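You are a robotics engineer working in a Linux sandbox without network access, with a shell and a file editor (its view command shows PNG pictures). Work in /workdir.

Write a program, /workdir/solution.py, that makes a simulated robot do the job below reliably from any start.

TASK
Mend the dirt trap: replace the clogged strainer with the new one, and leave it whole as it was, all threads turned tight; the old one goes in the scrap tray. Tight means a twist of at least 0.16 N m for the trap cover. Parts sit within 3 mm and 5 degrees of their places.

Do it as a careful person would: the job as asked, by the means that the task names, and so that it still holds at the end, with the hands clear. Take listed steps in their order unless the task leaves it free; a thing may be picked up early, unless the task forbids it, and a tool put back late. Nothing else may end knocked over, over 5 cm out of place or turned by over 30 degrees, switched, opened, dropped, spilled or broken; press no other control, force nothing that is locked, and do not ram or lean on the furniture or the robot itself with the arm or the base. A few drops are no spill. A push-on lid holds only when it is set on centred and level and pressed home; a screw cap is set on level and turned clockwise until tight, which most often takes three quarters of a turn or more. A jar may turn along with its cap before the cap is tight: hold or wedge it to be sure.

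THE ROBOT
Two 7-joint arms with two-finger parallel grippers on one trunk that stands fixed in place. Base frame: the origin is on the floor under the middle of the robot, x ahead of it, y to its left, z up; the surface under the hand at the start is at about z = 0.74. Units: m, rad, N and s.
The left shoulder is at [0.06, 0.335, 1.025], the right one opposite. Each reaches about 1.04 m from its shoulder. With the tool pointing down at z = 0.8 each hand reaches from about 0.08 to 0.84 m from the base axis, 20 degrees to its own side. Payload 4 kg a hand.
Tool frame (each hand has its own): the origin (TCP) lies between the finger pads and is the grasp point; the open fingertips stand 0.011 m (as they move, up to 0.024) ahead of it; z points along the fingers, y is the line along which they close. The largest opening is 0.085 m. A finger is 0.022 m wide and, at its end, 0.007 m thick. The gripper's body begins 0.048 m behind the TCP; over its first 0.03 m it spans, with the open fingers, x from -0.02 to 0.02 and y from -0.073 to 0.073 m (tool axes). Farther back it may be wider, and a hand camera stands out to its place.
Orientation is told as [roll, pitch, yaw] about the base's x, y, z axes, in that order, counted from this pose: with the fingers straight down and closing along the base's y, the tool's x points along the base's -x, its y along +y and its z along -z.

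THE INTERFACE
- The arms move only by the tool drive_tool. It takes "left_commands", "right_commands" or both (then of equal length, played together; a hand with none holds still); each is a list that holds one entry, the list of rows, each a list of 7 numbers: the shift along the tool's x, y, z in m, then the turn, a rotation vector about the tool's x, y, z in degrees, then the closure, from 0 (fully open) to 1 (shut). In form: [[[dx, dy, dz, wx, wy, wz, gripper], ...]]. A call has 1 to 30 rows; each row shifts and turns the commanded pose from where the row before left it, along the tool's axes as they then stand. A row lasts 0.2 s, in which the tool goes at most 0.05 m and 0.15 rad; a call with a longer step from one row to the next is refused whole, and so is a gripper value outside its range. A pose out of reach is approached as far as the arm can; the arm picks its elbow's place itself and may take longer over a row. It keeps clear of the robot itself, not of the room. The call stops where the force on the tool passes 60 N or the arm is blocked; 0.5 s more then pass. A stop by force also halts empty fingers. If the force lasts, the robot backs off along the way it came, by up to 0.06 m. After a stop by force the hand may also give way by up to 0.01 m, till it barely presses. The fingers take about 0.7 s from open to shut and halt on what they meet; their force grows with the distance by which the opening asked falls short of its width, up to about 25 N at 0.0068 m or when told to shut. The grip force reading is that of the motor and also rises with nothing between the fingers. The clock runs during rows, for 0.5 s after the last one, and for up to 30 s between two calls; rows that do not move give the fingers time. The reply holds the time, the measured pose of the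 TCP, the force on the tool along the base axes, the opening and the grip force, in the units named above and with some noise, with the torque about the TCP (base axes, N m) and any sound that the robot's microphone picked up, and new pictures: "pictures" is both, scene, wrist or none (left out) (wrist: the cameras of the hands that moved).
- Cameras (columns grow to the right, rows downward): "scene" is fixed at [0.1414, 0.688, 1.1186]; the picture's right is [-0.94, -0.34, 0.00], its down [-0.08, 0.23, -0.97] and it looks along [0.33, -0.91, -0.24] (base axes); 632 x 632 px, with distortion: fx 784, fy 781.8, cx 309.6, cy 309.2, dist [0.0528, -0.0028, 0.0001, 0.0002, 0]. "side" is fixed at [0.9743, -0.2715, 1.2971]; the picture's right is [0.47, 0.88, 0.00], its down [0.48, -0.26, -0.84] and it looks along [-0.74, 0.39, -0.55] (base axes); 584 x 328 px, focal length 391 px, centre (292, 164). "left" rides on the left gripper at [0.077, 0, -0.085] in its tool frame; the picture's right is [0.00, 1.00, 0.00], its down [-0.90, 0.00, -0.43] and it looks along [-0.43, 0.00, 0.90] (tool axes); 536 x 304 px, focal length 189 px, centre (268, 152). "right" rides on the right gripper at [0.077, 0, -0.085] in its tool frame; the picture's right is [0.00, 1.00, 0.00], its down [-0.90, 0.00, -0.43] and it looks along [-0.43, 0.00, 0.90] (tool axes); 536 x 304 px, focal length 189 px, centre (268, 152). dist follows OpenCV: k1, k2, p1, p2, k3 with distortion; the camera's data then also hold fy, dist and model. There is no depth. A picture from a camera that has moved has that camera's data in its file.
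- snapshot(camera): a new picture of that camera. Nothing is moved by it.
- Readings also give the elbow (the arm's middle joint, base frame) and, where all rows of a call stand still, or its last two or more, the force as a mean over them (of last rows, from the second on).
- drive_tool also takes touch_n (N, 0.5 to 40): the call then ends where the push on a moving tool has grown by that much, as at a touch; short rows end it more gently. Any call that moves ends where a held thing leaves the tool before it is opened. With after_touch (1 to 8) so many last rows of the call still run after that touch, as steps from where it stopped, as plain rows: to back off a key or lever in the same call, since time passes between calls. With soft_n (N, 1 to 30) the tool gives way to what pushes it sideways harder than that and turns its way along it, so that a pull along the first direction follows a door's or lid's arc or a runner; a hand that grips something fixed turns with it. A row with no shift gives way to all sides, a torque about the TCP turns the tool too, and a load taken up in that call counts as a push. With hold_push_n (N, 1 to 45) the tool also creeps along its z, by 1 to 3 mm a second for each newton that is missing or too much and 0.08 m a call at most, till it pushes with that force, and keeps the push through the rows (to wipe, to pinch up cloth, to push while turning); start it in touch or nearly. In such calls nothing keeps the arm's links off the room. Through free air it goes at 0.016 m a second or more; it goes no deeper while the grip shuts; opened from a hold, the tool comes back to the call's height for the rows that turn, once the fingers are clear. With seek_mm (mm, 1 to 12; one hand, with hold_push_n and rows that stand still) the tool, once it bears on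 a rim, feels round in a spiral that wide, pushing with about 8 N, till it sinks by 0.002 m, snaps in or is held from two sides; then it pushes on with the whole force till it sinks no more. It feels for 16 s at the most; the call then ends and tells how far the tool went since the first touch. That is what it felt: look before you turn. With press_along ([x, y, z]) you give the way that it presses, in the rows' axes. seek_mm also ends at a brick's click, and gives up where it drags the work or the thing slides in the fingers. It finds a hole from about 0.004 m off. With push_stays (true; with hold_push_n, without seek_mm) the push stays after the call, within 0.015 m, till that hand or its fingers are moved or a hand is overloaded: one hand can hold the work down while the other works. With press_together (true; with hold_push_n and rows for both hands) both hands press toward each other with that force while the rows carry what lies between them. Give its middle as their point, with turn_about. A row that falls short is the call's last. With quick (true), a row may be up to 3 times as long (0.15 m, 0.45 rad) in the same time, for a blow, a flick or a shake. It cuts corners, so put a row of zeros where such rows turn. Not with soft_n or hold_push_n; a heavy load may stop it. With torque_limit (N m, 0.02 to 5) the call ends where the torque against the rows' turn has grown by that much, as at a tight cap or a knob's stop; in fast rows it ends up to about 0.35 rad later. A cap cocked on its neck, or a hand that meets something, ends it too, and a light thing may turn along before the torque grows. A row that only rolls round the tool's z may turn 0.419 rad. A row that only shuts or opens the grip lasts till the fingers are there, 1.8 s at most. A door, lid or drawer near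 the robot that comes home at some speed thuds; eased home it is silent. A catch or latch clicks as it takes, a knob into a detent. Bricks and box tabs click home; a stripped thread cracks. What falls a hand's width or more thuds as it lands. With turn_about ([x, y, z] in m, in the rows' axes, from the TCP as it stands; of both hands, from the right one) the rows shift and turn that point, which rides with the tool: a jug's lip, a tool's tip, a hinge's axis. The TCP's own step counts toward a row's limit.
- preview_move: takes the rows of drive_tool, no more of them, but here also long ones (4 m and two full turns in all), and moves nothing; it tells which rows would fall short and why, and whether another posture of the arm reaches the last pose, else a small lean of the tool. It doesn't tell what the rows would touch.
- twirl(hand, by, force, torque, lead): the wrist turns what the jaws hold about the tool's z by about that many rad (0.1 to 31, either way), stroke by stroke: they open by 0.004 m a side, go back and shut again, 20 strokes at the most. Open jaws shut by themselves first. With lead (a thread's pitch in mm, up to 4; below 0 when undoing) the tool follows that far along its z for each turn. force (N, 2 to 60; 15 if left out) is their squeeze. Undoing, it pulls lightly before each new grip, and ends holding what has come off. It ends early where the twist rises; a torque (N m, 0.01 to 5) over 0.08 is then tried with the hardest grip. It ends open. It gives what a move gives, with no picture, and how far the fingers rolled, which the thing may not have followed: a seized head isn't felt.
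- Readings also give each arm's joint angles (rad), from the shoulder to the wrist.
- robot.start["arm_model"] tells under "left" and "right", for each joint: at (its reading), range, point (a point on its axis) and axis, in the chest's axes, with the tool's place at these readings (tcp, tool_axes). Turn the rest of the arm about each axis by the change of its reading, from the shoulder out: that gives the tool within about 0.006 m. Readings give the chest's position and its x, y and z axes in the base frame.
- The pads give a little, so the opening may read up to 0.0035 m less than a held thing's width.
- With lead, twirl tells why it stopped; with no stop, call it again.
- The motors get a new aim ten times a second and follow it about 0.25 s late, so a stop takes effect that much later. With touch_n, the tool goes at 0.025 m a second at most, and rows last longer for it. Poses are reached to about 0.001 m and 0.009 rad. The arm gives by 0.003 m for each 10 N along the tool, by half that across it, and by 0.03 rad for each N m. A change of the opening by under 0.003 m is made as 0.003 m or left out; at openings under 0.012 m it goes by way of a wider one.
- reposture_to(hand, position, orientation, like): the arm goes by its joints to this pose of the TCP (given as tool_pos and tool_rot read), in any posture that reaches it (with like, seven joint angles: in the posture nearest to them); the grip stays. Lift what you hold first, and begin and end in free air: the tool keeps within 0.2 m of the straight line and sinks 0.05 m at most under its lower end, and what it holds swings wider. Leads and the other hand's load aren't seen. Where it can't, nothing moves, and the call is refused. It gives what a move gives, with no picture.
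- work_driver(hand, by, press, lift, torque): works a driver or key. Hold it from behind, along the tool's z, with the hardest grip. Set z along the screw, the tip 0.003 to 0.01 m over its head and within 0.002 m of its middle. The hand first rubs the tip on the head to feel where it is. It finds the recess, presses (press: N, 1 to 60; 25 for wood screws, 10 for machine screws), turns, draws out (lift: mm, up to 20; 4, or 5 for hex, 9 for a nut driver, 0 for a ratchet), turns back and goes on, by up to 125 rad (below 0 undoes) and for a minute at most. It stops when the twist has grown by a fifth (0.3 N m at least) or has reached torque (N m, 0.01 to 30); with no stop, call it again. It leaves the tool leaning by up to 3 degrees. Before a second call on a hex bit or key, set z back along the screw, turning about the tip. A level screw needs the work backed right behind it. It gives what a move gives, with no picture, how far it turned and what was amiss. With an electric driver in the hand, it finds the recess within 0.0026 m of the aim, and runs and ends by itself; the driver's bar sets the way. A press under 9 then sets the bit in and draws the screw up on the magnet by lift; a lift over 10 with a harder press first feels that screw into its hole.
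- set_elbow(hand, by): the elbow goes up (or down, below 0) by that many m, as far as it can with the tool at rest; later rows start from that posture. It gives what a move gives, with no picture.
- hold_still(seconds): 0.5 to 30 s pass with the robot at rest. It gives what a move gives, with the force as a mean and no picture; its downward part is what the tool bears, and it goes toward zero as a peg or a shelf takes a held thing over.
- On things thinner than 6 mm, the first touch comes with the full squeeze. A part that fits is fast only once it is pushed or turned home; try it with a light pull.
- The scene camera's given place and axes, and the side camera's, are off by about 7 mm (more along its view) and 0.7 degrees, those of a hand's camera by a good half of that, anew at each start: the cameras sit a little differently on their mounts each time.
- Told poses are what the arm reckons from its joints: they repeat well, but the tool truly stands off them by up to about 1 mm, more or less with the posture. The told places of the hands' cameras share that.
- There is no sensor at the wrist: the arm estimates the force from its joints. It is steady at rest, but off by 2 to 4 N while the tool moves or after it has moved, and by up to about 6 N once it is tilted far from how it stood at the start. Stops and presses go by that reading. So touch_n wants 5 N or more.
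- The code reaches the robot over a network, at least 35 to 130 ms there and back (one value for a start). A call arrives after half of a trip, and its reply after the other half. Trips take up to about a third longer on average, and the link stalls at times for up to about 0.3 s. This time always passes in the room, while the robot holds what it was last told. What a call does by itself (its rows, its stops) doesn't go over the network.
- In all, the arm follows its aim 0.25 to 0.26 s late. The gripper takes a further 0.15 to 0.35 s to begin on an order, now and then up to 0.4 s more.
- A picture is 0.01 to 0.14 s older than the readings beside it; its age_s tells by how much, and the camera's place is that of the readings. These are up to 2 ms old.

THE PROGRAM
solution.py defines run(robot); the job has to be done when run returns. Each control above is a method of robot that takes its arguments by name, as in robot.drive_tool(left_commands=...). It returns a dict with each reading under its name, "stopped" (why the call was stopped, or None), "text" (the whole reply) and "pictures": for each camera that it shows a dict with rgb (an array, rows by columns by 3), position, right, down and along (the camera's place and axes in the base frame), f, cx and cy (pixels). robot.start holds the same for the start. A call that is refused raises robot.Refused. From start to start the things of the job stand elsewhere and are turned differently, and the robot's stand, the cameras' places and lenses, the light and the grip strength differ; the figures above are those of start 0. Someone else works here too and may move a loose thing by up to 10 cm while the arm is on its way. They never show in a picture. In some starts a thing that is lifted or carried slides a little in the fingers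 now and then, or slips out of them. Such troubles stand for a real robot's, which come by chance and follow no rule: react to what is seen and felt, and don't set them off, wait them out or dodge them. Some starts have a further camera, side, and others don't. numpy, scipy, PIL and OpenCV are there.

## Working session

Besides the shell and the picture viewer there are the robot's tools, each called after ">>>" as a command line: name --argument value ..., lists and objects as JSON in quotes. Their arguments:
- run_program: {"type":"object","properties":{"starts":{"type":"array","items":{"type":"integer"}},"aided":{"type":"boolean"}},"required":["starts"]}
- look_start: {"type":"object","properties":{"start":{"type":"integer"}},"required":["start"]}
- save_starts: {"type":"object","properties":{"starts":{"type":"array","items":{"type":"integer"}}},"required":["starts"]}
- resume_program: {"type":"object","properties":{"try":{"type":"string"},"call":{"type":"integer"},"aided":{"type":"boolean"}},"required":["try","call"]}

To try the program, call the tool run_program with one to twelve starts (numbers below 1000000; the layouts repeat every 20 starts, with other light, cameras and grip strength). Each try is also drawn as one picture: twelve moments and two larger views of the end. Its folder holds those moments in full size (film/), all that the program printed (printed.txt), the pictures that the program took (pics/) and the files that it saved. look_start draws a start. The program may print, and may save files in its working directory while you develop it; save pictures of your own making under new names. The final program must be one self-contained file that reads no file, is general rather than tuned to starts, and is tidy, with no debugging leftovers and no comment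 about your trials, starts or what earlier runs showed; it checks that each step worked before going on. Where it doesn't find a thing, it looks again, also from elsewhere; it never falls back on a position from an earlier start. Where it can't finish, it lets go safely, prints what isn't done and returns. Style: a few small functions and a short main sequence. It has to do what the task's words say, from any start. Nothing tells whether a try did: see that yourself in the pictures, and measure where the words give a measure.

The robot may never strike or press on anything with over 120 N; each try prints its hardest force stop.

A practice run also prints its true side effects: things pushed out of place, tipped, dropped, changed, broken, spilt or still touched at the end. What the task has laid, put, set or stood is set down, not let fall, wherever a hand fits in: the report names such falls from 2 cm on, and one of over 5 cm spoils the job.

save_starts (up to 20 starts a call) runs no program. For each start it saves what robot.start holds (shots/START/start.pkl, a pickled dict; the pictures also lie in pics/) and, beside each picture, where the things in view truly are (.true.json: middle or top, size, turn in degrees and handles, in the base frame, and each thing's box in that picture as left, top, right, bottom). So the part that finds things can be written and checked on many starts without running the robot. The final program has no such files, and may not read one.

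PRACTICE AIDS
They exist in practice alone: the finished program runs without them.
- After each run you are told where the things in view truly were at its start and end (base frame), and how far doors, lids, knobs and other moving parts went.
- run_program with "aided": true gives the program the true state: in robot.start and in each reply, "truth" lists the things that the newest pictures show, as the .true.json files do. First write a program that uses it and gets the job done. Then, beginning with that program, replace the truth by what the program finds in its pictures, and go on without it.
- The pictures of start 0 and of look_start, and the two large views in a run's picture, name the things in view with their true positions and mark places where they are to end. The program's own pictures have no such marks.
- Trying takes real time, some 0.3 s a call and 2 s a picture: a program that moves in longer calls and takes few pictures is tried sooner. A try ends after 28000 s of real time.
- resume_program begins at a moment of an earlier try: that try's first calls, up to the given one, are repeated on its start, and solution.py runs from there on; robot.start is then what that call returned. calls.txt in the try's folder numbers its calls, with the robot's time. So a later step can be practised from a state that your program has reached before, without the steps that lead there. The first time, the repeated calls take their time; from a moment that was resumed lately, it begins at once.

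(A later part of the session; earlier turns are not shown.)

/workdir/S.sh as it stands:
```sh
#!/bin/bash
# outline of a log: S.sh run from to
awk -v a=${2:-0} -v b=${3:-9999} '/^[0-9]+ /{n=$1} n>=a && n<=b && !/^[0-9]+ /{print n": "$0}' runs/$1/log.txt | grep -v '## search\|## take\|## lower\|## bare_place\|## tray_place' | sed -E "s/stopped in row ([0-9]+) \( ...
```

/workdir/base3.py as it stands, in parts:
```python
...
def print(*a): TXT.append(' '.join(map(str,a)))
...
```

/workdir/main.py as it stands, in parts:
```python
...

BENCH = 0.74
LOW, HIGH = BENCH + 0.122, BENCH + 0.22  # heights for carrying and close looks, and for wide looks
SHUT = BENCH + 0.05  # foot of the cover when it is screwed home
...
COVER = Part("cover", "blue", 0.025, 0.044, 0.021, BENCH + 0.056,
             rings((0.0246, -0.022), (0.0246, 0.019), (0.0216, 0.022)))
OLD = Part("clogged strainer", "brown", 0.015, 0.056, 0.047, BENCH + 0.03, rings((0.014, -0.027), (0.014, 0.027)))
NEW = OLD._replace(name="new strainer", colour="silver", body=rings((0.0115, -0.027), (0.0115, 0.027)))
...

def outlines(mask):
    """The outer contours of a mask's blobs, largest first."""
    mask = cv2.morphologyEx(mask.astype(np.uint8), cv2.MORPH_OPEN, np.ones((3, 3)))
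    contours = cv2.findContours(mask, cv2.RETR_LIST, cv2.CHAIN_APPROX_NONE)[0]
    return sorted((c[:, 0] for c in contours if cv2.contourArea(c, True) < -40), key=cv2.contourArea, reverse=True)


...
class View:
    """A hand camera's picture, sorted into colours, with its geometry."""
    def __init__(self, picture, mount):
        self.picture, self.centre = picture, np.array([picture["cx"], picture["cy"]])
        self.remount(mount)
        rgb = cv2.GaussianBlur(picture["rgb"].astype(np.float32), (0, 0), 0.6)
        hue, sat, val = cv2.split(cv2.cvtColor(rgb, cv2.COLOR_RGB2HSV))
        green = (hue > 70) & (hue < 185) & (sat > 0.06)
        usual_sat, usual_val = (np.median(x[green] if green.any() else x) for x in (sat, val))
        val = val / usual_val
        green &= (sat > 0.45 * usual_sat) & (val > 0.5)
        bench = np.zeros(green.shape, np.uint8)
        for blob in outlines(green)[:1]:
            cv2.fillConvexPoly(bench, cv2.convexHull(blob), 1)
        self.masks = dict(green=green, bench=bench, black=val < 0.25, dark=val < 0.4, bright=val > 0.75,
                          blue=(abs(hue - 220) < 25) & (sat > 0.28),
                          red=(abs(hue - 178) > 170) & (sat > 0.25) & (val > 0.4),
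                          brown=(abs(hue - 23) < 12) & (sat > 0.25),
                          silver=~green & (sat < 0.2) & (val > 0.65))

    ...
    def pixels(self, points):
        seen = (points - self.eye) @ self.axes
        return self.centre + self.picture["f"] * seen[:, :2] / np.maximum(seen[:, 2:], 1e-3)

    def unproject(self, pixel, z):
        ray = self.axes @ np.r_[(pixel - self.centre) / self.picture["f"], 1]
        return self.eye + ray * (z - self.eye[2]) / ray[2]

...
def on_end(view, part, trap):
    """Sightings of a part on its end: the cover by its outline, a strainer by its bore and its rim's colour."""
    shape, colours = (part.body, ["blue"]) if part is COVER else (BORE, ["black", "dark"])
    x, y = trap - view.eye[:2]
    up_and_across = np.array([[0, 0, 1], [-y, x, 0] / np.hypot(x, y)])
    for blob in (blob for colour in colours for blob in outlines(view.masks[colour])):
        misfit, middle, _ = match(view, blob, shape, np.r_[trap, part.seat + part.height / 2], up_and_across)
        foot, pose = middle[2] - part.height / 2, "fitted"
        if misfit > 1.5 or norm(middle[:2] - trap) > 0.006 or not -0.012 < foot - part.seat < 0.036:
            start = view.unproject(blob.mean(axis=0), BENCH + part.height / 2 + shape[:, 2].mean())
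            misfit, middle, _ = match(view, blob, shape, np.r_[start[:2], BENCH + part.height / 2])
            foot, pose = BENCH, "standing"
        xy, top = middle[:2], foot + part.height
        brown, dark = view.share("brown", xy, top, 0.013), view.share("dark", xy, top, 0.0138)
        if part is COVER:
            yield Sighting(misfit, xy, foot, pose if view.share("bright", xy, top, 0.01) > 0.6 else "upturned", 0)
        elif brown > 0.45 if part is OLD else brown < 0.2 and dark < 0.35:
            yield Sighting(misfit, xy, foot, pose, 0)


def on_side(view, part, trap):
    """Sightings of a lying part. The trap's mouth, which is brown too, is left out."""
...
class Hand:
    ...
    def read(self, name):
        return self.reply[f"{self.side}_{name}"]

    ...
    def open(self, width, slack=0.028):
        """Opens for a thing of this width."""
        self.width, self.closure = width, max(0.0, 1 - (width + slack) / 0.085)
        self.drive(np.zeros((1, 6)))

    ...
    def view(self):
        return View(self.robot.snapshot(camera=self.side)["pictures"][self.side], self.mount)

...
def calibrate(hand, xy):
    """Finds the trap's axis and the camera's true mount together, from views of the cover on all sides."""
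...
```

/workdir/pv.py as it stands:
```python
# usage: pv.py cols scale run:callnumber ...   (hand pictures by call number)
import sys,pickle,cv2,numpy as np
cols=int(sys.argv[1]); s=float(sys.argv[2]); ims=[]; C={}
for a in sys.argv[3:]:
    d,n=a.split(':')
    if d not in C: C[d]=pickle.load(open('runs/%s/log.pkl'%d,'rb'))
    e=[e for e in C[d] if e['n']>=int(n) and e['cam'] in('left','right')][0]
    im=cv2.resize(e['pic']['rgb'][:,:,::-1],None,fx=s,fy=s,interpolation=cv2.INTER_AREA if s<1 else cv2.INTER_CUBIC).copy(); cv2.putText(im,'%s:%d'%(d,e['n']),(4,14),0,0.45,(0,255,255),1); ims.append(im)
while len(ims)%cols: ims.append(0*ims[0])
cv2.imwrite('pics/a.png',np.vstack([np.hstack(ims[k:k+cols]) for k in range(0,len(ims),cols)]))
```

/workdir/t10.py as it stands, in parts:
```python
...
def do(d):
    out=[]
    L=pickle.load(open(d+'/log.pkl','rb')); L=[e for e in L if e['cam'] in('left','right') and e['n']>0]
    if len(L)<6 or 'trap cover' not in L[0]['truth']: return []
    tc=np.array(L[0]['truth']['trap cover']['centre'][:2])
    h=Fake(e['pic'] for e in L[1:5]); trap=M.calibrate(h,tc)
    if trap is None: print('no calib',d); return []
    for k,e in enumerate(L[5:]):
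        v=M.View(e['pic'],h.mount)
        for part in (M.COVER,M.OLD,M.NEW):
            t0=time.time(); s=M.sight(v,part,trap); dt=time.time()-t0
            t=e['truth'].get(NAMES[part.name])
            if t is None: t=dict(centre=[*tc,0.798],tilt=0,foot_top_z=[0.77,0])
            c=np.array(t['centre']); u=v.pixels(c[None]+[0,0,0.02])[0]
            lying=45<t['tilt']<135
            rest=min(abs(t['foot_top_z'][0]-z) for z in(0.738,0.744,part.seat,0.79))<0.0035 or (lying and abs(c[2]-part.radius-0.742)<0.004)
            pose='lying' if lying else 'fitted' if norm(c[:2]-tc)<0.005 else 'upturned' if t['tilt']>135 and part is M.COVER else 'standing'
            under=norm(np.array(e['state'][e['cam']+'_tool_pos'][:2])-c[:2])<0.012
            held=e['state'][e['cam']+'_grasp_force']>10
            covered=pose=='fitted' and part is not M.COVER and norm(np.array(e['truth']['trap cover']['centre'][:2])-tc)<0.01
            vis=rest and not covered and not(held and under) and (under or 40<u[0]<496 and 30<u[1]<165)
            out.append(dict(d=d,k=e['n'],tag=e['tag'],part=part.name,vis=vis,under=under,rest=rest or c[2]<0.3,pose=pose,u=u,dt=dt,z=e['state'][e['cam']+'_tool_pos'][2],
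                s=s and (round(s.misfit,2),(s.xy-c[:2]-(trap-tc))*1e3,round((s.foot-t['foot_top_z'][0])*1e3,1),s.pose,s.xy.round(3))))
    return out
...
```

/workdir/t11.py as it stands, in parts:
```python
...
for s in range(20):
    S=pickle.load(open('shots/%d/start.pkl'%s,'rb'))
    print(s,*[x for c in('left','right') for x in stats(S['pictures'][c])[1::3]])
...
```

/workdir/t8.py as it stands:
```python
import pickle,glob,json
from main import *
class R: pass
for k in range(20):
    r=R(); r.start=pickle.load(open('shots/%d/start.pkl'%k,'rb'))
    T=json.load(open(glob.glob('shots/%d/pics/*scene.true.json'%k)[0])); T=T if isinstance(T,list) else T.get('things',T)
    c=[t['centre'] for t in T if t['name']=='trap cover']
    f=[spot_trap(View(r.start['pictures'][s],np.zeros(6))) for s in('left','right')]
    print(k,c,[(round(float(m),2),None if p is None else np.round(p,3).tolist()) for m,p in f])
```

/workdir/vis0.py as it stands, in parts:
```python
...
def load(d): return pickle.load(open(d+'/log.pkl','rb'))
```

View /workdir/pics/a.png

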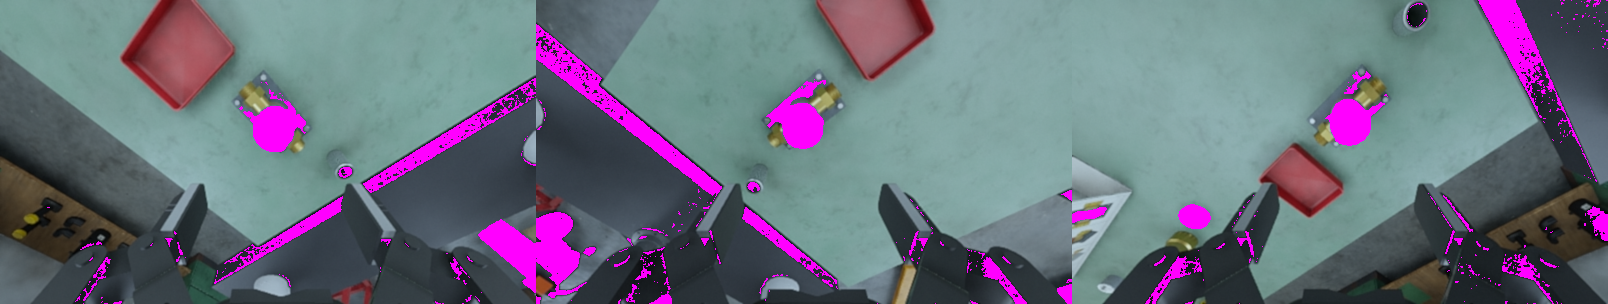

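>>> save_starts --starts '[100,101,102,103,104,105,106,107,108,109,110,111,112,113,114,115,116,117,118,119]'

```text
shots/100: start.pkl, pics/000_scene.true.json, pics/000_right.true.json, pics/000_left.true.json, pics/000_side.true.json
shots/101: start.pkl, pics/000_scene.true.json, pics/000_right.true.json, pics/000_left.true.json, pics/000_side.true.json
shots/102: start.pkl, pics/000_scene.true.json, pics/000_right.true.json, pics/000_left.true.json, pics/000_side.true.json
shots/103: start.pkl, pics/000_scene.true.json, pics/000_right.true.json, pics/000_left.true.json, pics/000_side.true.json
shots/104: start.pkl, pics/000_scene.true.json, pics/000_right.true.json, pics/000_left.true.json, pics/000_side.true.json
shots/105: start.pkl, pics/000_scene.true.json, pics/000_right.true.json, pics/000_left.true.json, pics/000_side.true.json
shots/106: start.pkl, pics/000_scene.true.json, pics/000_right.true.json, pics/000_left.true.json, pics/000_side.true.json
shots/107: start.pkl, pics/000_scene.true.json, pics/000_right.true.json, pics/000_left.true.json, pics/000_side.true.json
shots/108: start.pkl, pics/000_scene.true.json, pics/000_right.true.json, pics/000_left.true.json, pics/000_side.true.json
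shots/109: start.pkl, pics/000_scene.true.json, pics/000_right.true.json, pics/000_left.true.json, pics/000_side.true.json
shots/110: start.pkl, pics/000_scene.true.json, pics/000_right.true.json, pics/000_left.true.json, pics/000_side.true.json
shots/111: start.pkl, pics/000_scene.true.json, pics/000_right.true.json, pics/000_left.true.json, pics/000_side.true.json
shots/112: start.pkl, pics/000_scene.true.json, pics/000_right.true.json, pics/000_left.true.json, pics/000_side.true.json
shots/113: start.pkl, pics/000_scene.true.json, pics/000_right.true.json, pics/000_left.true.json, pics/000_side.true.json
shots/114: start.pkl, pics/000_scene.true.json, pics/000_right.true.json, pics/000_left.true.json, pics/000_side.true.json
shots/115: start.pkl, pics/000_scene.true.json, pics/000_right.true.json, pics/000_left.true.json, pics/000_side.true.json
shots/116: start.pkl, pics/000_scene.true.json, pics/000_right.true.json, pics/000_left.true.json, pics/000_side.true.json
shots/117: start.pkl, pics/000_scene.true.json, pics/000_right.true.json, pics/000_left.true.json, pics/000_side.true.json
shots/118: start.pkl, pics/000_scene.true.json, pics/000_right.true.json, pics/000_left.true.json, pics/000_side.true.json
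shots/119: start.pkl, pics/000_scene.true.json, pics/000_right.true.json, pics/000_left.true.json, pics/000_side.true.json
```

>>> save_starts --starts '[120,121,122,123,124,125,126,127,128,129,130,131,132,133,134,135,136,137,138,139]'

```text
shots/120: start.pkl, pics/000_scene.true.json, pics/000_right.true.json, pics/000_left.true.json, pics/000_side.true.json
shots/121: start.pkl, pics/000_scene.true.json, pics/000_right.true.json, pics/000_left.true.json, pics/000_side.true.json
shots/122: start.pkl, pics/000_scene.true.json, pics/000_right.true.json, pics/000_left.true.json, pics/000_side.true.json
shots/123: start.pkl, pics/000_scene.true.json, pics/000_right.true.json, pics/000_left.true.json, pics/000_side.true.json
shots/124: start.pkl, pics/000_scene.true.json, pics/000_right.true.json, pics/000_left.true.json, pics/000_side.true.json
shots/125: start.pkl, pics/000_scene.true.json, pics/000_right.true.json, pics/000_left.true.json, pics/000_side.true.json
shots/126: start.pkl, pics/000_scene.true.json, pics/000_right.true.json, pics/000_left.true.json, pics/000_side.true.json
shots/127: start.pkl, pics/000_scene.true.json, pics/000_right.true.json, pics/000_left.true.json, pics/000_side.true.json
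shots/128: start.pkl, pics/000_scene.true.json, pics/000_right.true.json, pics/000_left.true.json, pics/000_side.true.json
shots/129: start.pkl, pics/000_scene.true.json, pics/000_right.true.json, pics/000_left.true.json, pics/000_side.true.json
shots/130: start.pkl, pics/000_scene.true.json, pics/000_right.true.json, pics/000_left.true.json, pics/000_side.true.json
shots/131: start.pkl, pics/000_scene.true.json, pics/000_right.true.json, pics/000_left.true.json, pics/000_side.true.json
shots/132: start.pkl, pics/000_scene.true.json, pics/000_right.true.json, pics/000_left.true.json, pics/000_side.true.json
shots/133: start.pkl, pics/000_scene.true.json, pics/000_right.true.json, pics/000_left.true.json, pics/000_side.true.json
shots/134: start.pkl, pics/000_scene.true.json, pics/000_right.true.json, pics/000_left.true.json, pics/000_side.true.json
shots/135: start.pkl, pics/000_scene.true.json, pics/000_right.true.json, pics/000_left.true.json, pics/000_side.true.json
shots/136: start.pkl, pics/000_scene.true.json, pics/000_right.true.json, pics/000_left.true.json, pics/000_side.true.json
shots/137: start.pkl, pics/000_scene.true.json, pics/000_right.true.json, pics/000_left.true.json, pics/000_side.true.json
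shots/138: start.pkl, pics/000_scene.true.json, pics/000_right.true.json, pics/000_left.true.json, pics/000_side.true.json
shots/139: start.pkl, pics/000_scene.true.json, pics/000_right.true.json, pics/000_left.true.json, pics/000_side.true.json
```

```bash
cd /workdir && cat > t12.py <<'E'
import glob,pickle,numpy as np,cv2,sys
from main import *
np.set_printoptions(precision=2,suppress=True,linewidth=200)
def stats(p):
    v=View(p,np.zeros(6)); rgb=p['rgb'].astype(np.float32)
    m=cv2.erode(v.masks['green'].astype(np.uint8),np.ones((7,7)))>0
    g=np.median(rgb[m],axis=0)
    gray=rgb[...,1]; noise=1.48*np.median(abs(gray-cv2.blur(gray,(3,3)))[m])
    # sharpness: strongest gradient against the step over 7 px
    gx=np.hypot(cv2.Sobel(gray,5,1,0),cv2.Sobel(gray,5,0,1))/8; step=cv2.dilate(gray,np.ones((7,7)))-cv2.erode(gray,np.ones((7,7)))
    e=(step>60)&(gx==cv2.dilate(gx,np.ones((3,3))))
    return np.r_[g[1],g[0]/g[1],g[2]/g[1],noise,np.median(gx[e]/step[e])]
R=[]
for d in sorted(glob.glob('shots/*'),key=lambda d:int(d[6:])):
    S=pickle.load(open(d+'/start.pkl','rb'))
    for c in('left','right'): R.append((int(d[6:]),c,stats(S['pictures'][c])))
X=np.array([r[2] for r in R])
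for name,sel in(('0-19',[r[0]<20 for r in R]),('others',[r[0]>=20 for r in R])):
    print(name); print(np.percentile(X[sel],[0,5,25,50,75,95,100],axis=0).T)
pick=[]
for k in range(5):
    o=np.argsort(X[:,k]); pick+=[o[0],o[1],o[-1]] if k!=3 else [o[-1],o[-2],o[-3]]
ims=[]
for i in pick:
    s,c,x=R[i]; im=cv2.resize(pickle.load(open('shots/%d/start.pkl'%s,'rb'))['pictures'][c]['rgb'][:,:,::-1],None,fx=0.6,fy=0.6,interpolation=cv2.INTER_AREA)
    cv2.putText(im,'%d%s %s'%(s,c[0],x),(2,12),0,0.35,(0,255,255),1); ims.append(im)
cv2.imwrite('pics/a.png',np.vstack([np.hstack(ims[k::3]) for k in range(3)]))
E
python t12.py
```

```text
0-19
[[123.   129.95 142.25 152.5  161.   171.15 185.  ]
 [  0.81   0.84   0.86   0.87   0.89   0.91   0.94]
 [  0.82   0.87   0.89   0.9    0.91   0.92   0.93]
 [  0.66   0.66   0.82   0.99   1.32   1.81   1.81]
 [  0.34   0.36   0.39   0.42   0.43   0.44   0.45]]
others
[[112.   129.8  139.75 148.   156.   167.   173.  ]
 [  0.8    0.84   0.86   0.88   0.9    0.92   0.93]
 [  0.83   0.85   0.87   0.88   0.9    0.92   0.97]
 [  0.49   0.66   0.82   0.99   1.48   1.82   1.97]
 [  0.32   0.35   0.39   0.41   0.42   0.44   0.46]]
```

View /workdir/pics/a.png

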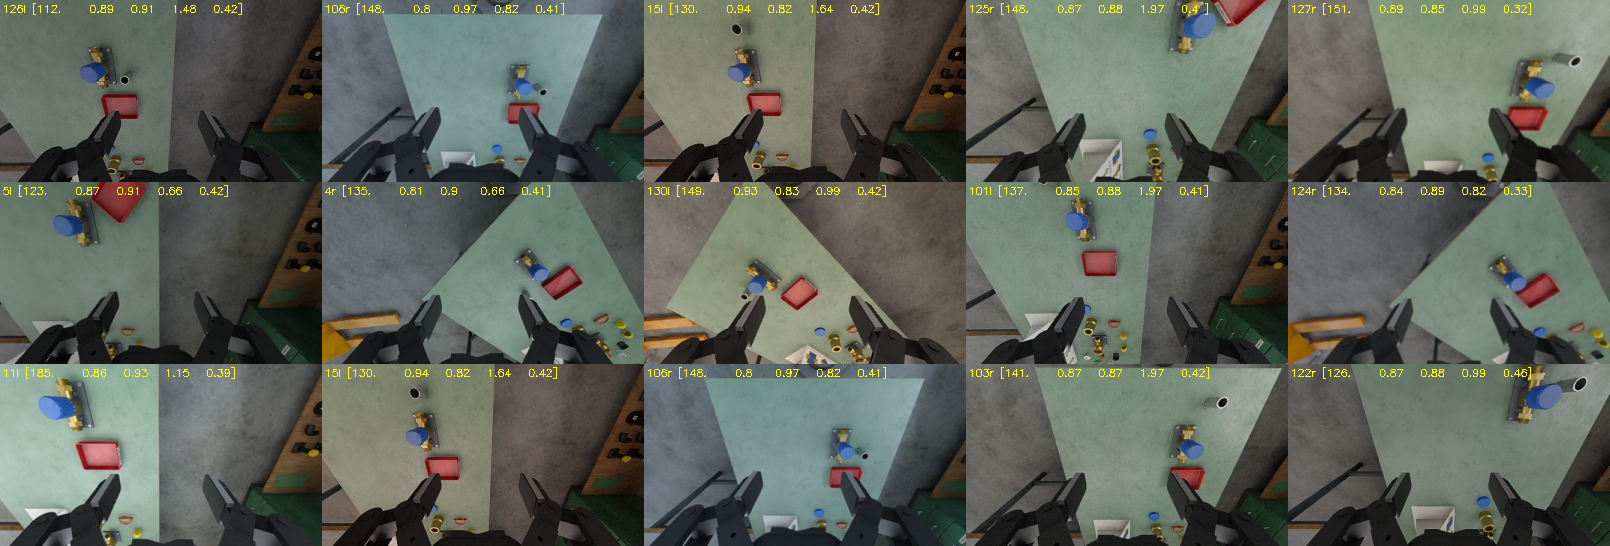

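```bash
cd /workdir && cp main.py main_v2.py && python - <<'E'
s=open('main.py').read()
old=s[s.index("        rgb = cv2.GaussianBlur(picture"):s.index("        bench = np.zeros(green.shape")]
new='''        hue, sat, val = cv2.split(cv2.cvtColor(balanced(picture["rgb"]), cv2.COLOR_RGB2HSV))
        green = (hue > 70) & (hue < 185) & (sat > 0.06) & (val > 0.5)
'''
s=s.replace(old,new)
s=s.replace('''def outlines(mask):''','''def balanced(rgb):
    """A picture without the camera's colour cast, scaled so that the green bench has a brightness of 1."""
    rgb = cv2.GaussianBlur(rgb.astype(np.float32) + 1, (0, 0), 0.6)
    red, green, blue = cv2.split(rgb)
    bench = (abs(green / np.sqrt(red * blue) - 1.15) < 0.07) & (green > 70)
    return rgb * BENCH_COLOUR / np.median(rgb[bench] if bench.any() else rgb[0], axis=0)


def outlines(mask):''')
s=s.replace('''BENCH = 0.74
''','''BENCH, BENCH_COLOUR = 0.74, np.float32([0.87, 1, 0.885])
''')
open('main.py','w').write(s)
E
sed -i 's/^        v=M.View(e\[.pic.\],h.mount)/        v=M.View(e["pic"],h.mount)/' t10.py
cat > t5b.py <<'E'
import pickle,numpy as np,sys
from numpy.linalg import norm
np.set_printoptions(linewidth=250,suppress=True,precision=2)
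O=pickle.load(open('t4.pkl','rb'))
ok=lambda o:o['s'] and norm(o['s'][1])<9 and o['s'][3]==o['pose']
for part in('cover','clogged strainer','new strainer'):
  for pose in('fitted','standing','upturned','lying'):
   for under in (True,False):
    A=[o for o in O if o['part']==part and o['vis'] and o['pose']==pose and (o['under'] and o['z']<0.9)==under]
    G=[o for o in A if ok(o)]
    if not A: continue
    print(part[:5],pose,'close' if under else 'wide',len(G),'/',len(A),'mis',np.percentile([o['s'][0] for o in G] or [0],[50,90,100]),'err',np.percentile([norm(o['s'][1]) for o in G] or [0],[50,90,100]),'dz',np.percentile([o['s'][2] for o in G] or [0],[0,50,100]))
    if under:
      for o in [o for o in A if not ok(o)][:int(sys.argv[1])]: print('     miss',o['d'][5:],o['k'],o['z'],o['s'] and (o['s'][0],o['s'][1],o['s'][3]))
  F=[o for o in O if o['part']==part and o['s'] and norm(o['s'][1])>25 and o['rest'] and o['s'][4][0]<0.95]
  print('   FALSE',len(F),'close',[(o['d'][5:],o['k']) for o in F if o['z']<0.9][:8])
E
time OMP_NUM_THREADS=1 python t10.py main 024 020 && python t5b.py 4; python t8.py | tail -22 | cut -c1-120
```

```text
cover fitted close 96 / 100 mis [0.41 0.77 0.93] err [0.18 0.57 1.17] dz [-0.6   0.15  4.  ]
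     miss 024_start31 31 0.8727 None
     miss 024_start31 41 0.8725 None
     miss 024_start31 53 0.8724 None
     miss 024_start31 63 0.8737 None
cover fitted wide 38 / 40 mis [0.54 0.67 0.78] err [0.23 0.58 1.19] dz [-3.2 -0.8  1.9]
cover standing close 53 / 53 mis [0.23 0.31 0.44] err [0.62 1.19 1.53] dz [0. 0. 0.]
cover standing wide 129 / 129 mis [0.25 0.32 0.38] err [1.02 2.2  3.25] dz [0. 0. 0.]
cover upturned close 2 / 2 mis [0.43 0.43 0.43] err [2.11 2.35 2.41] dz [0. 0. 0.]
cover upturned wide 2 / 2 mis [0.33 0.37 0.38] err [1.93 2.   2.02] dz [0. 0. 0.]
cover lying close 3 / 3 mis [0.23 0.25 0.25] err [0.52 0.58 0.59] dz [ 9.  9. 10.]
cover lying wide 3 / 3 mis [0.24 0.26 0.26] err [0.62 0.65 0.65] dz [ 9.  9. 10.]
   FALSE 3 close []
clogg fitted close 22 / 23 mis [0.47 0.59 0.74] err [0.12 0.59 0.66] dz [-0.3  0.7  2.1]
     miss 020_start11 76 0.8729 None
clogg fitted wide 32 / 33 mis [0.56 0.75 0.98] err [0.27 1.06 2.07] dz [-2.4  -0.05  2.4 ]
clogg standing close 17 / 17 mis [0.35 0.44 0.45] err [2.24 2.73 2.84] dz [-4. -4. -4.]
clogg standing wide 36 / 36 mis [0.36 0.55 0.88] err [3.64 4.8  7.23] dz [-4. -4. -4.]
   FALSE 2 close [('024_start29', 137)]
new s fitted close 17 / 17 mis [0.39 0.61 0.77] err [0.75 1.45 1.73] dz [-1.4  0.1  1.6]
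new s fitted wide 17 / 18 mis [0.69 0.85 0.96] err [0.76 1.12 1.49] dz [-2.2 -0.4  2.8]
new s standing close 35 / 35 mis [0.4  0.5  0.55] err [1.05 1.46 1.67] dz [0. 0. 0.]
new s standing wide 69 / 71 mis [0.48 0.66 0.82] err [1.04 1.84 5.01] dz [0. 0. 0.]
   FALSE 3 close [('024_start27', 136)]
0 [[0.42, 0.01, 0.812]] [(0.32, [0.418, 0.008]), (0.36, [0.417, 0.012])]
1 [[0.47, -0.09, 0.812]] [(0.28, [0.463, -0.089]), (0.32, [0.469, -0.091])]
2 [[0.42, 0.01, 0.812]] [(0.41, [0.419, 0.006]), (0.57, [0.417, 0.007])]
3 [[0.52, -0.09, 0.812]] [(0.32, [0.51, -0.09]), (0.44, [0.525, -0.093])]
4 [[0.573, -0.05, 0.812]] [(0.39, [0.573, -0.054]), (0.45, [0.571, -0.055])]
5 [[0.42, 0.01, 0.812]] [(0.44, [0.422, 0.009]), (0.46, [0.421, 0.01])]
6 [[0.52, 0.01, 0.812]] [(0.37, [0.52, 0.002]), (0.44, [0.516, 0.009])]
7 [[0.57, -0.09, 0.812]] [(0.42, [0.574, -0.09]), (0.68, [0.576, -0.091])]
8 [[0.57, -0.14, 0.812]] [(0.55, [0.57, -0.13]), (0.37, [0.567, -0.14])]
9 [[0.42, 0.06, 0.812]] [(0.36, [0.418, 0.053]), (0.7, [0.421, 0.058])]
10 [[0.573, -0.05, 0.812]] [(0.48, [0.566, -0.052]), (0.5, [0.572, -0.056])]
11 [[0.42, 0.01, 0.812]] [(0.29, [0.415, 0.009]), (0.49, [0.418, 0.01])]
12 [[0.42, 0.01, 0.812]] [(0.34, [0.416, 0.011]), (0.42, [0.425, 0.016])]
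13 [[0.47, -0.14, 0.812]] [(0.47, [0.467, -0.143]), (0.35, [0.472, -0.147])]
14 [[0.52, -0.04, 0.812]] [(0.48, [0.519, -0.03]), (0.4, [0.519, -0.044])]
15 [[0.47, -0.09, 0.812]] [(0.48, [0.467, -0.091]), (0.44, [0.471, -0.099])]
16 [[0.47, -0.09, 0.812]] [(0.47, [0.471, -0.081]), (0.3, [0.473, -0.091])]
17 [[0.47, 0.01, 0.812]] [(0.42, [0.471, 0.005]), (0.41, [0.469, 0.003])]
18 [[0.47, -0.04, 0.812]] [(0.35, [0.474, -0.038]), (0.42, [0.466, -0.04])]
19 [[0.42, 0.01, 0.812]] [(0.36, [0.42, 0.01]), (0.53, [0.416, 0.004])]
real	1m9.446s
user	2m14.077s
sys	0m1.814s
```

```bash
cd /workdir && cat > t13.py <<'E'
import sys,pickle,numpy as np,cv2
from main import *
class Fake:
    def __init__(s,P): s.P=list(P); s.mount=np.zeros(6)
    def look(s,*a): return View(s.P.pop(0),s.mount)
ims=[]
for a in sys.argv[1:]:
    d,n,p=a.split(':'); part=dict(c=COVER,o=OLD,n=NEW)[p]
    L=pickle.load(open('runs/%s/log.pkl'%d,'rb')); L=[e for e in L if e['cam'] in('left','right') and e['n']>0]
    tc=np.array(L[0]['truth']['trap cover']['centre'][:2])
    k=1 if d!='024_start31' else 4
    h=Fake(e['pic'] for e in L[k:k+4]); trap=calibrate(h,tc)
    e=[e for e in L if e['n']>=int(n)][0]; v=View(e['pic'],h.mount)
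    print(a,(trap-tc).round(4),[(round(s.misfit,2),s.xy.round(3).tolist(),round(s.foot,3),s.pose) for s in sorted([*on_end(v,part,trap),*on_side(v,part,trap)],key=lambda s:s.misfit)[:3]])
    im=e['pic']['rgb'][:,:,::-1].copy(); m=im.copy()
    for c,col in(('blue',(255,0,255)),('brown',(0,128,255)),('silver',(255,255,0)),('dark',(90,0,0)),('black',(0,0,0))): m[v.masks[c]]=col
    ims.append(cv2.resize(np.vstack([im[60:200,190:350],m[60:200,190:350]]),None,fx=2,fy=2,interpolation=cv2.INTER_NEAREST))
cv2.imwrite('pics/a.png',np.hstack(ims))
E
python t13.py 024_start31:31:c 024_start31:41:c 020_start11:76:o 024_start29:137:o 024_start27:136:n
```

```text
024_start31:31:c [-0.0008 -0.0011] [(np.float64(0.95), [0.418, 0.009], np.float64(0.789), 'fitted')]
024_start31:41:c [-0.0008 -0.0011] [(np.float64(0.83), [0.419, 0.009], np.float64(0.79), 'fitted')]
020_start11:76:o [ 0.0003 -0.0011] [(np.float64(1.0), [0.42, 0.009], np.float64(0.77), 'fitted'), (np.float64(2.55), [0.412, 0.019], 0.74, 'standing'), (np.float64(3.91), [0.485, 0.35], 0.74, 'standing')]
024_start29:137:o [-0.0012  0.    ] [(np.float64(0.72), [0.386, 0.209], 0.74, 'lying'), (np.float64(0.72), [0.386, 0.209], 0.74, 'lying'), (np.float64(0.72), [0.386, 0.209], 0.74, 'lying')]
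024_start27:136:n [-0.0005 -0.    ] [(np.float64(0.81), [0.343, 0.044], 0.74, 'lying'), (np.float64(0.81), [0.343, 0.044], 0.74, 'lying'), (np.float64(0.81), [0.343, 0.044], 0.74, 'lying')]
```

View /workdir/pics/a.png

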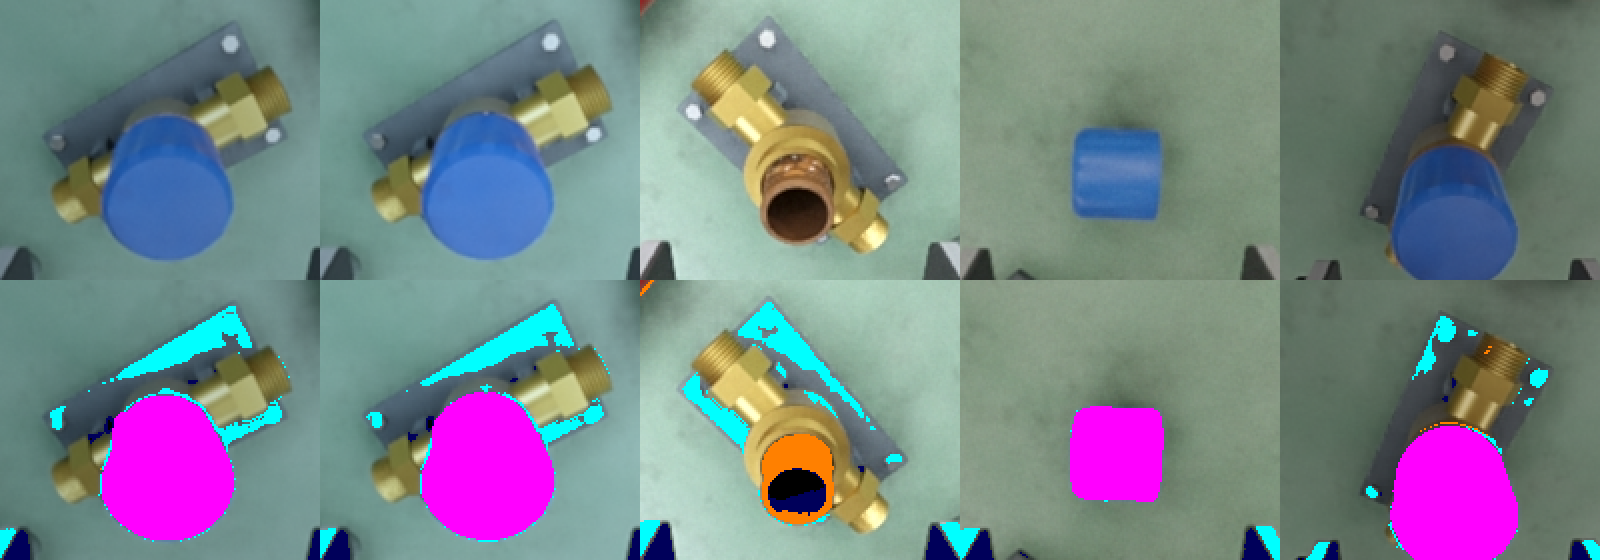

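```bash
cd /workdir && for t in 0.33 0.38; do sed "s/(abs(hue - 220) < 25) & (sat > 0.28)/(abs(hue - 220) < 25) \& (sat > $t)/" main.py > m_$(echo $t|tr -d .).py; OMP_NUM_THREADS=1 python t10.py m_$(echo $t|tr -d .) 024 020 && python t5b.py 4 | grep -A1 "^cover" | grep -v '^--'; done
```

```text
cover fitted close 96 / 100 mis [0.38 0.85 1.  ] err [0.15 0.56 1.21] dz [-0.9  0.1  3.7]
     miss 024_start31 17 0.8727 None
cover fitted wide 38 / 40 mis [0.53 0.63 0.71] err [0.28 0.57 1.17] dz [-3.8  -0.75  2.1 ]
cover standing close 53 / 53 mis [0.21 0.28 0.37] err [0.6  1.1  1.44] dz [0. 0. 0.]
cover standing wide 129 / 129 mis [0.24 0.31 0.36] err [0.95 2.   2.75] dz [0. 0. 0.]
cover upturned close 2 / 2 mis [0.36 0.38 0.38] err [2.07 2.35 2.42] dz [0. 0. 0.]
cover upturned wide 2 / 2 mis [0.24 0.26 0.26] err [1.55 1.56 1.56] dz [0. 0. 0.]
cover lying close 3 / 3 mis [0.22 0.23 0.23] err [0.52 0.54 0.54] dz [ 9.  9. 10.]
cover lying wide 3 / 3 mis [0.28 0.28 0.28] err [0.49 0.55 0.57] dz [ 9.  9. 10.]
   FALSE 4 close []
cover fitted close 85 / 100 mis [0.36 0.47 0.52] err [0.14 0.45 0.62] dz [-0.8  0.   2.3]
     miss 024_start31 15 0.8722 None
cover fitted wide 37 / 40 mis [0.54 0.68 0.71] err [0.3  0.63 1.13] dz [-5.2 -0.9  2.4]
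cover standing close 53 / 53 mis [0.22 0.26 0.39] err [0.68 1.14 1.47] dz [0. 0. 0.]
cover standing wide 129 / 129 mis [0.26 0.32 0.45] err [0.97 1.98 3.59] dz [0. 0. 0.]
cover upturned close 2 / 2 mis [0.33 0.34 0.34] err [2.24 2.48 2.54] dz [0. 0. 0.]
cover upturned wide 2 / 2 mis [0.27 0.27 0.27] err [1.41 1.42 1.43] dz [0. 0. 0.]
cover lying close 3 / 3 mis [0.22 0.23 0.23] err [0.45 0.46 0.46] dz [ 9.  9. 10.]
cover lying wide 3 / 3 mis [0.3  0.34 0.35] err [0.25 0.37 0.4 ] dz [ 9.  9. 10.]
   FALSE 4 close []
```

```bash
cd /workdir && cat > t14.py <<'E'
import sys,pickle,numpy as np,cv2
from main import *
ims=[]
for a in sys.argv[1:]:
    d,n=a.split(':')
    L=pickle.load(open('runs/%s/log.pkl'%d,'rb')); e=[e for e in L if e['cam'] in('left','right') and e['n']>=int(n)][0]
    b=balanced(e['pic']['rgb']); h,s,v=cv2.split(cv2.cvtColor(b,cv2.COLOR_RGB2HSV))
    ok=abs(h-220)<25
    col=lambda x:cv2.applyColorMap((np.clip(x*ok,0,0.6)/0.6*255).astype(np.uint8),cv2.COLORMAP_JET)
    ims.append(cv2.resize(np.vstack([x[95:205,210:330] for x in((b[:,:,::-1]*160).clip(0,255).astype(np.uint8),col(s),col(s*v))]),None,fx=2.2,fy=2.2,interpolation=cv2.INTER_NEAREST))
cv2.imwrite('pics/a.png',np.hstack(ims))
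E
python t14.py 024_start31:15 024_start31:17 024_start31:19 024_start26:8 024_start33:8 024_start22:10
```

```text
(no output)
```

View /workdir/pics/a.png

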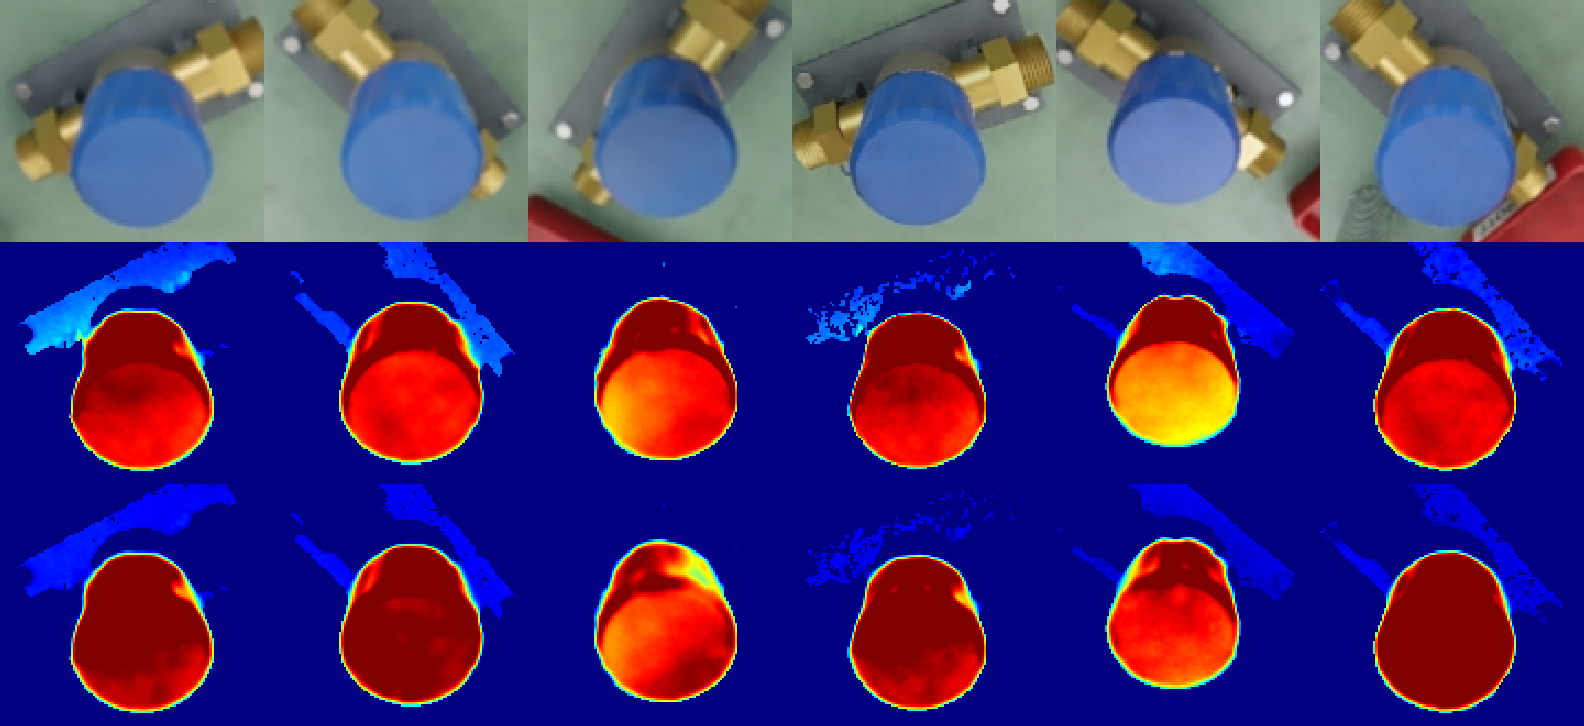

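```bash
cd /workdir && rm m_0*.py && python - <<'E'
s=open('main.py').read()
s=s.replace("blue=(abs(hue - 220) < 25) & (sat > 0.28),","blue=(abs(hue - 220) < 25) & (sat * val > 0.2),")
old=s[s.index("        foot, pose = middle[2] - part.height / 2, \"fitted\""):s.index("            start = view.unproject(blob.mean(axis=0), BENCH + part.height / 2 + shape")]
new='''        misfit, foot, pose = misfit / 1.4, middle[2] - part.height / 2, "fitted"
        if misfit > 1 or norm(middle[:2] - trap) > 0.006 or not -0.012 < foot - part.seat < 0.036:
'''
s=s.replace(old,new)
open('main.py','w').write(s)
t=open('t10.py').read()
t=t.replace("h=Fake(e['pic'] for e in L[1:5])","k=4 if d.endswith('024_start31') else 1; h=Fake(e['pic'] for e in L[k:k+4])")
open('t10.py','w').write(t)
E
OMP_NUM_THREADS=1 python t10.py main 024 020 023 && python t5b.py 3
```

```text
cover fitted close 120 / 120 mis [0.26 0.32 0.43] err [0.14 0.5  0.75] dz [-0.7  0.   1.8]
cover fitted wide 66 / 66 mis [0.37 0.45 0.53] err [0.23 0.67 1.26] dz [-3.1 -0.8  2.4]
cover standing close 78 / 78 mis [0.24 0.3  0.39] err [0.6  1.04 1.41] dz [0. 0. 0.]
cover standing wide 208 / 215 mis [0.26 0.33 0.42] err [1.29 2.57 5.21] dz [0. 0. 0.]
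cover upturned close 11 / 11 mis [0.36 0.47 0.49] err [1.63 2.41 2.59] dz [0. 0. 0.]
cover upturned wide 44 / 44 mis [0.29 0.41 0.5 ] err [2.07 3.78 5.37] dz [0. 0. 0.]
cover lying close 33 / 33 mis [0.26 0.34 0.39] err [0.54 0.98 1.28] dz [ 1.  5. 10.]
cover lying wide 98 / 98 mis [0.25 0.35 0.43] err [0.94 1.79 2.58] dz [ 1.  5. 10.]
   FALSE 1 close []
clogg fitted close 31 / 31 mis [0.33 0.5  0.71] err [0.23 0.74 1.1 ] dz [-0.5  0.6  2.2]
clogg fitted wide 57 / 65 mis [0.4  0.52 0.83] err [0.29 0.85 2.11] dz [-3.8 -0.1  7.2]
clogg standing close 19 / 19 mis [0.35 0.45 0.47] err [2.07 2.55 2.58] dz [-4. -4. -4.]
clogg standing wide 145 / 146 mis [0.41 0.52 0.88] err [2.84 5.5  7.9 ] dz [-4. -4. -4.]
clogg lying close 7 / 7 mis [0.38 0.54 0.64] err [1.23 2.1  2.32] dz [-2.  2.  4.]
clogg lying wide 119 / 119 mis [0.34 0.45 0.7 ] err [2.89 4.97 6.5 ] dz [-2. -1.  4.]
   FALSE 9 close [('024_start29', 137)]
new s fitted close 37 / 37 mis [0.29 0.37 0.56] err [0.74 1.35 1.65] dz [-1.5 -0.2  2. ]
new s fitted wide 66 / 96 mis [0.53 0.72 0.92] err [0.84 1.12 1.5 ] dz [-4.2 -0.5  2.3]
new s standing close 74 / 74 mis [0.42 0.53 0.59] err [0.81 1.28 1.57] dz [0. 0. 0.]
new s standing wide 135 / 136 mis [0.51 0.71 0.95] err [0.85 1.67 3.43] dz [0. 0. 0.]
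new s lying close 11 / 11 mis [0.49 0.55 0.6 ] err [1.68 2.7  2.72] dz [1. 5. 7.]
new s lying wide 34 / 47 mis [0.56 0.83 0.91] err [1.52 6.92 7.37] dz [1. 6. 7.]
   FALSE 41 close [('024_start27', 136)]
```

```bash
cd /workdir && ./S.sh 023_start15 60 190 150 | grep -v "None" | head -20; ./S.sh 024_start28 60 200 150 | grep -A8 -B3 "Trying"; ./S.sh 024_start29 60 220 150 | grep -A22 -B3 "Trying"; python pv.py 3 0.9 023_start15:72 023_start15:74 023_start15:99
```

```text
68: >>> Trying again: the cover is not in the fingers.
105: ## straighten ['cover']
128: SEE cover (0.38, [0.4706, -0.0909], 0.7967, 'fitted', 0.0) | true ([0.47, -0.09, 0.818], 0.796, 0)
129: >>> DROP #129 cov from r0.048 z0.863 -> went 0.049, r0.001 z0.818 tilt 0; seen fitted
131: ## shift ['cover', [0.5755, -0.2577], 0.74]
133: ## unscrew ['.']
147: SEE cover (0.3, [0.5756, -0.2559], 0.74, 'standing', 0.0) | true ([0.575, -0.255, 0.762], 0.74, 0)
147: >>> long cover bench 12 147
147: ## bring ['clogged', 'tray']
149: SEE clogged (0.38, [0.4707, -0.0912], 0.7711, 'fitted', 0.0) | true ([0.471, -0.09, 0.798], 0.77, 0)
153: ## shift ['clogged', [0.6252, -0.0503], 0.744]
163: >>> Trying again: the clogged is not in the fingers.
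167: SEE clogged (0.3, [0.4706, -0.091], 0.7719, 'fitted', 0.0) | true ([0.47, -0.091, 0.798], 0.77, 0)
169: SEE clogged (0.44, [0.4708, -0.0914], 0.7728, 'fitted', 0.0) | true ([0.47, -0.091, 0.798], 0.77, 0)
170: >>> DROP #170 clo from r0.046 z0.862 -> went 0.046, r0.001 z0.798 tilt 0; seen fitted
174: ## shift ['clogged', [0.6254, -0.0503], 0.744]
190: SEE clogged (0.38, [0.6235, -0.0524], 0.74, 'standing', 0.0) | true ([0.625, -0.05, 0.772], 0.744, 0)
190: ## bring ['new', 'trap']
123: ## shift ['cover', [0.5719, -0.138], 0.796]
129: SEE cover (0.25, [0.6537, -0.2954], 0.74, 'standing', 0.0) | true ([0.651, -0.297, 0.762], 0.74, 0)
133: stopped in row 3 (right hand): the held thing left the tool; the commanded pose is now the measured one
133: >>> Trying again: the cover is not in the fingers.
137: SEE cover (0.25, [0.6558, -0.2945], 0.74, 'standing', 0.0) | true ([0.653, -0.296, 0.762], 0.74, 0)
137: ## shift ['cover', [0.5719, -0.138], 0.796]
143: SEE cover (0.24, [0.6555, -0.2942], 0.74, 'standing', 0.0) | true ([0.653, -0.296, 0.762], 0.74, 0)
154: SEE cover (0.38, [0.5719, -0.1379], 0.7958, 'fitted', 0.0) | true ([0.57, -0.14, 0.818], 0.796, 0)
154: ## tighten []
156: SEE cover (0.36, [0.5719, -0.1379], 0.7962, 'fitted', 0.0) | true ([0.57, -0.14, 0.818], 0.796, 0)
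159: fingers rolled: 16.057 | strokes: 6
163: SEE cover (0.47, [0.5716, -0.1373], 0.7909, 'fitted', 0.0) | true ([0.57, -0.14, 0.813], 0.791, 0)
68: heard: thud | stopped in row 8 (left hand): the held thing left the tool; the commanded pose is now the measured one
68: >>> Trying again: the cover is not in the fingers.
72: SEE cover None | true ([0.502, -0.092, 0.762], 0.74, 180)
74: SEE cover None | true ([0.502, -0.092, 0.762], 0.74, 180)
76: SEE cover (0.26, [0.5026, -0.093], 0.74, 'upturned', 0.0) | true ([0.502, -0.092, 0.762], 0.74, 180)
78: SEE cover (0.41, [0.499, -0.0937], 0.74, 'upturned', 0.0) | true ([0.502, -0.092, 0.762], 0.74, 180)
78: ## bring ['clogged', 'tray']
80: SEE clogged (0.52, [0.4187, 0.06], 0.7698, 'fitted', 0.0) | true ([0.42, 0.06, 0.798], 0.77, 0)
84: ## shift ['clogged', [0.4007, 0.1881], 0.744]
100: SEE clogged (0.45, [0.3991, 0.1881], 0.74, 'standing', 0.0) | true ([0.402, 0.188, 0.772], 0.744, 0)
100: ## bring ['new', 'trap']
102: SEE new (0.69, [0.2699, 0.1089], 0.74, 'standing', 0.0) | true ([0.274, 0.109, 0.768], 0.74, 0)
104: SEE new (0.52, [0.2726, 0.1093], 0.74, 'standing', 0.0) | true ([0.274, 0.109, 0.768], 0.74, 0)
104: ## shift ['new', [0.4187, 0.0601], 0.77]
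110: SEE new (0.43, [0.2723, 0.1095], 0.74, 'standing', 0.0) | true ([0.274, 0.109, 0.768], 0.74, 0)
121: SEE new (0.46, [0.4181, 0.0592], 0.7701, 'fitted', 0.0) | true ([0.42, 0.059, 0.798], 0.77, 0)
121: ## bring ['cover', 'trap']
123: SEE cover (0.38, [0.4989, -0.0915], 0.74, 'upturned', 0.0) | true ([0.502, -0.092, 0.762], 0.74, 180)
123: ## tip ['cover', '.']
137: SEE cover (0.23, [0.4911, -0.083], 0.74, 'lying', 0.76) | true ([0.493, -0.083, 0.765], 0.731, 90)
139: SEE cover (0.21, [0.4911, -0.0832], 0.74, 'lying', 0.76) | true ([0.493, -0.083, 0.765], 0.731, 90)
139: ## tip ['cover', '.']
141: ## shift ['cover', [0.4607, -0.1274], 0.74, -0.0469]
158: SEE cover (0.23, [0.4622, -0.1292], 0.74, 'lying', 0.72) | true ([0.464, -0.129, 0.765], 0.73, 90)
```

View /workdir/pics/a.png

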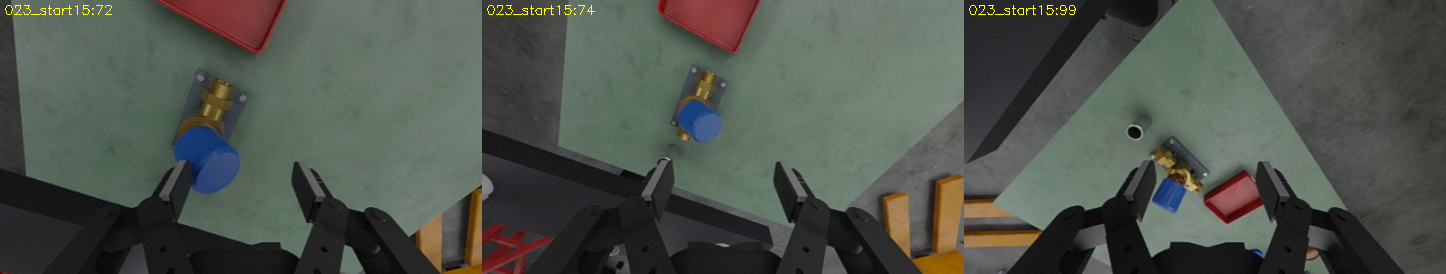

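```bash
cd /workdir && cat > t15.py <<'E'
import sys,pickle,numpy as np,cv2,glob
from main import *
ims=[]; 
for d in sorted(glob.glob('runs/023_*')+glob.glob('runs/021_*')+glob.glob('runs/022_*')):
    L=pickle.load(open(d+'/log.pkl','rb')); last=None
    for e in L:
        if e['cam'] not in('left','right') or 'new strainer' not in e['truth']: continue
        t=e['truth']['new strainer']; c=np.array(t['centre']); p=np.array(e['state'][e['cam']+'_tool_pos'])
        key=(round(t['tilt']/90),round(c[2],2),round(t['yaw']/30) if t['tilt']>10 else 0)
        if norm(p[:2]-c[:2])<0.012 and p[2]<0.88 and key!=last and c[2]>0.7 and t['tilt']>10:
            last=key; v=View(e['pic'],np.zeros(6)); u=v.pixels(c[None])[0].astype(int)
            im=cv2.resize(e['pic']['rgb'][u[1]-35:u[1]+35,u[0]-35:u[0]+35,::-1],None,fx=2.8,fy=2.8,interpolation=cv2.INTER_CUBIC)
            cv2.putText(im,'%s:%d tilt%d z%.3f'%(d[-2:],e['n'],t['tilt'],c[2]),(2,12),0,0.4,(0,255,255),1); ims.append(im)
ims=ims[:24]
while len(ims)%8: ims.append(0*ims[0])
cv2.imwrite('pics/a.png',np.vstack([np.hstack(ims[k:k+8]) for k in range(0,len(ims),8)]))
E
python t15.py
```

```text
(no output)
```

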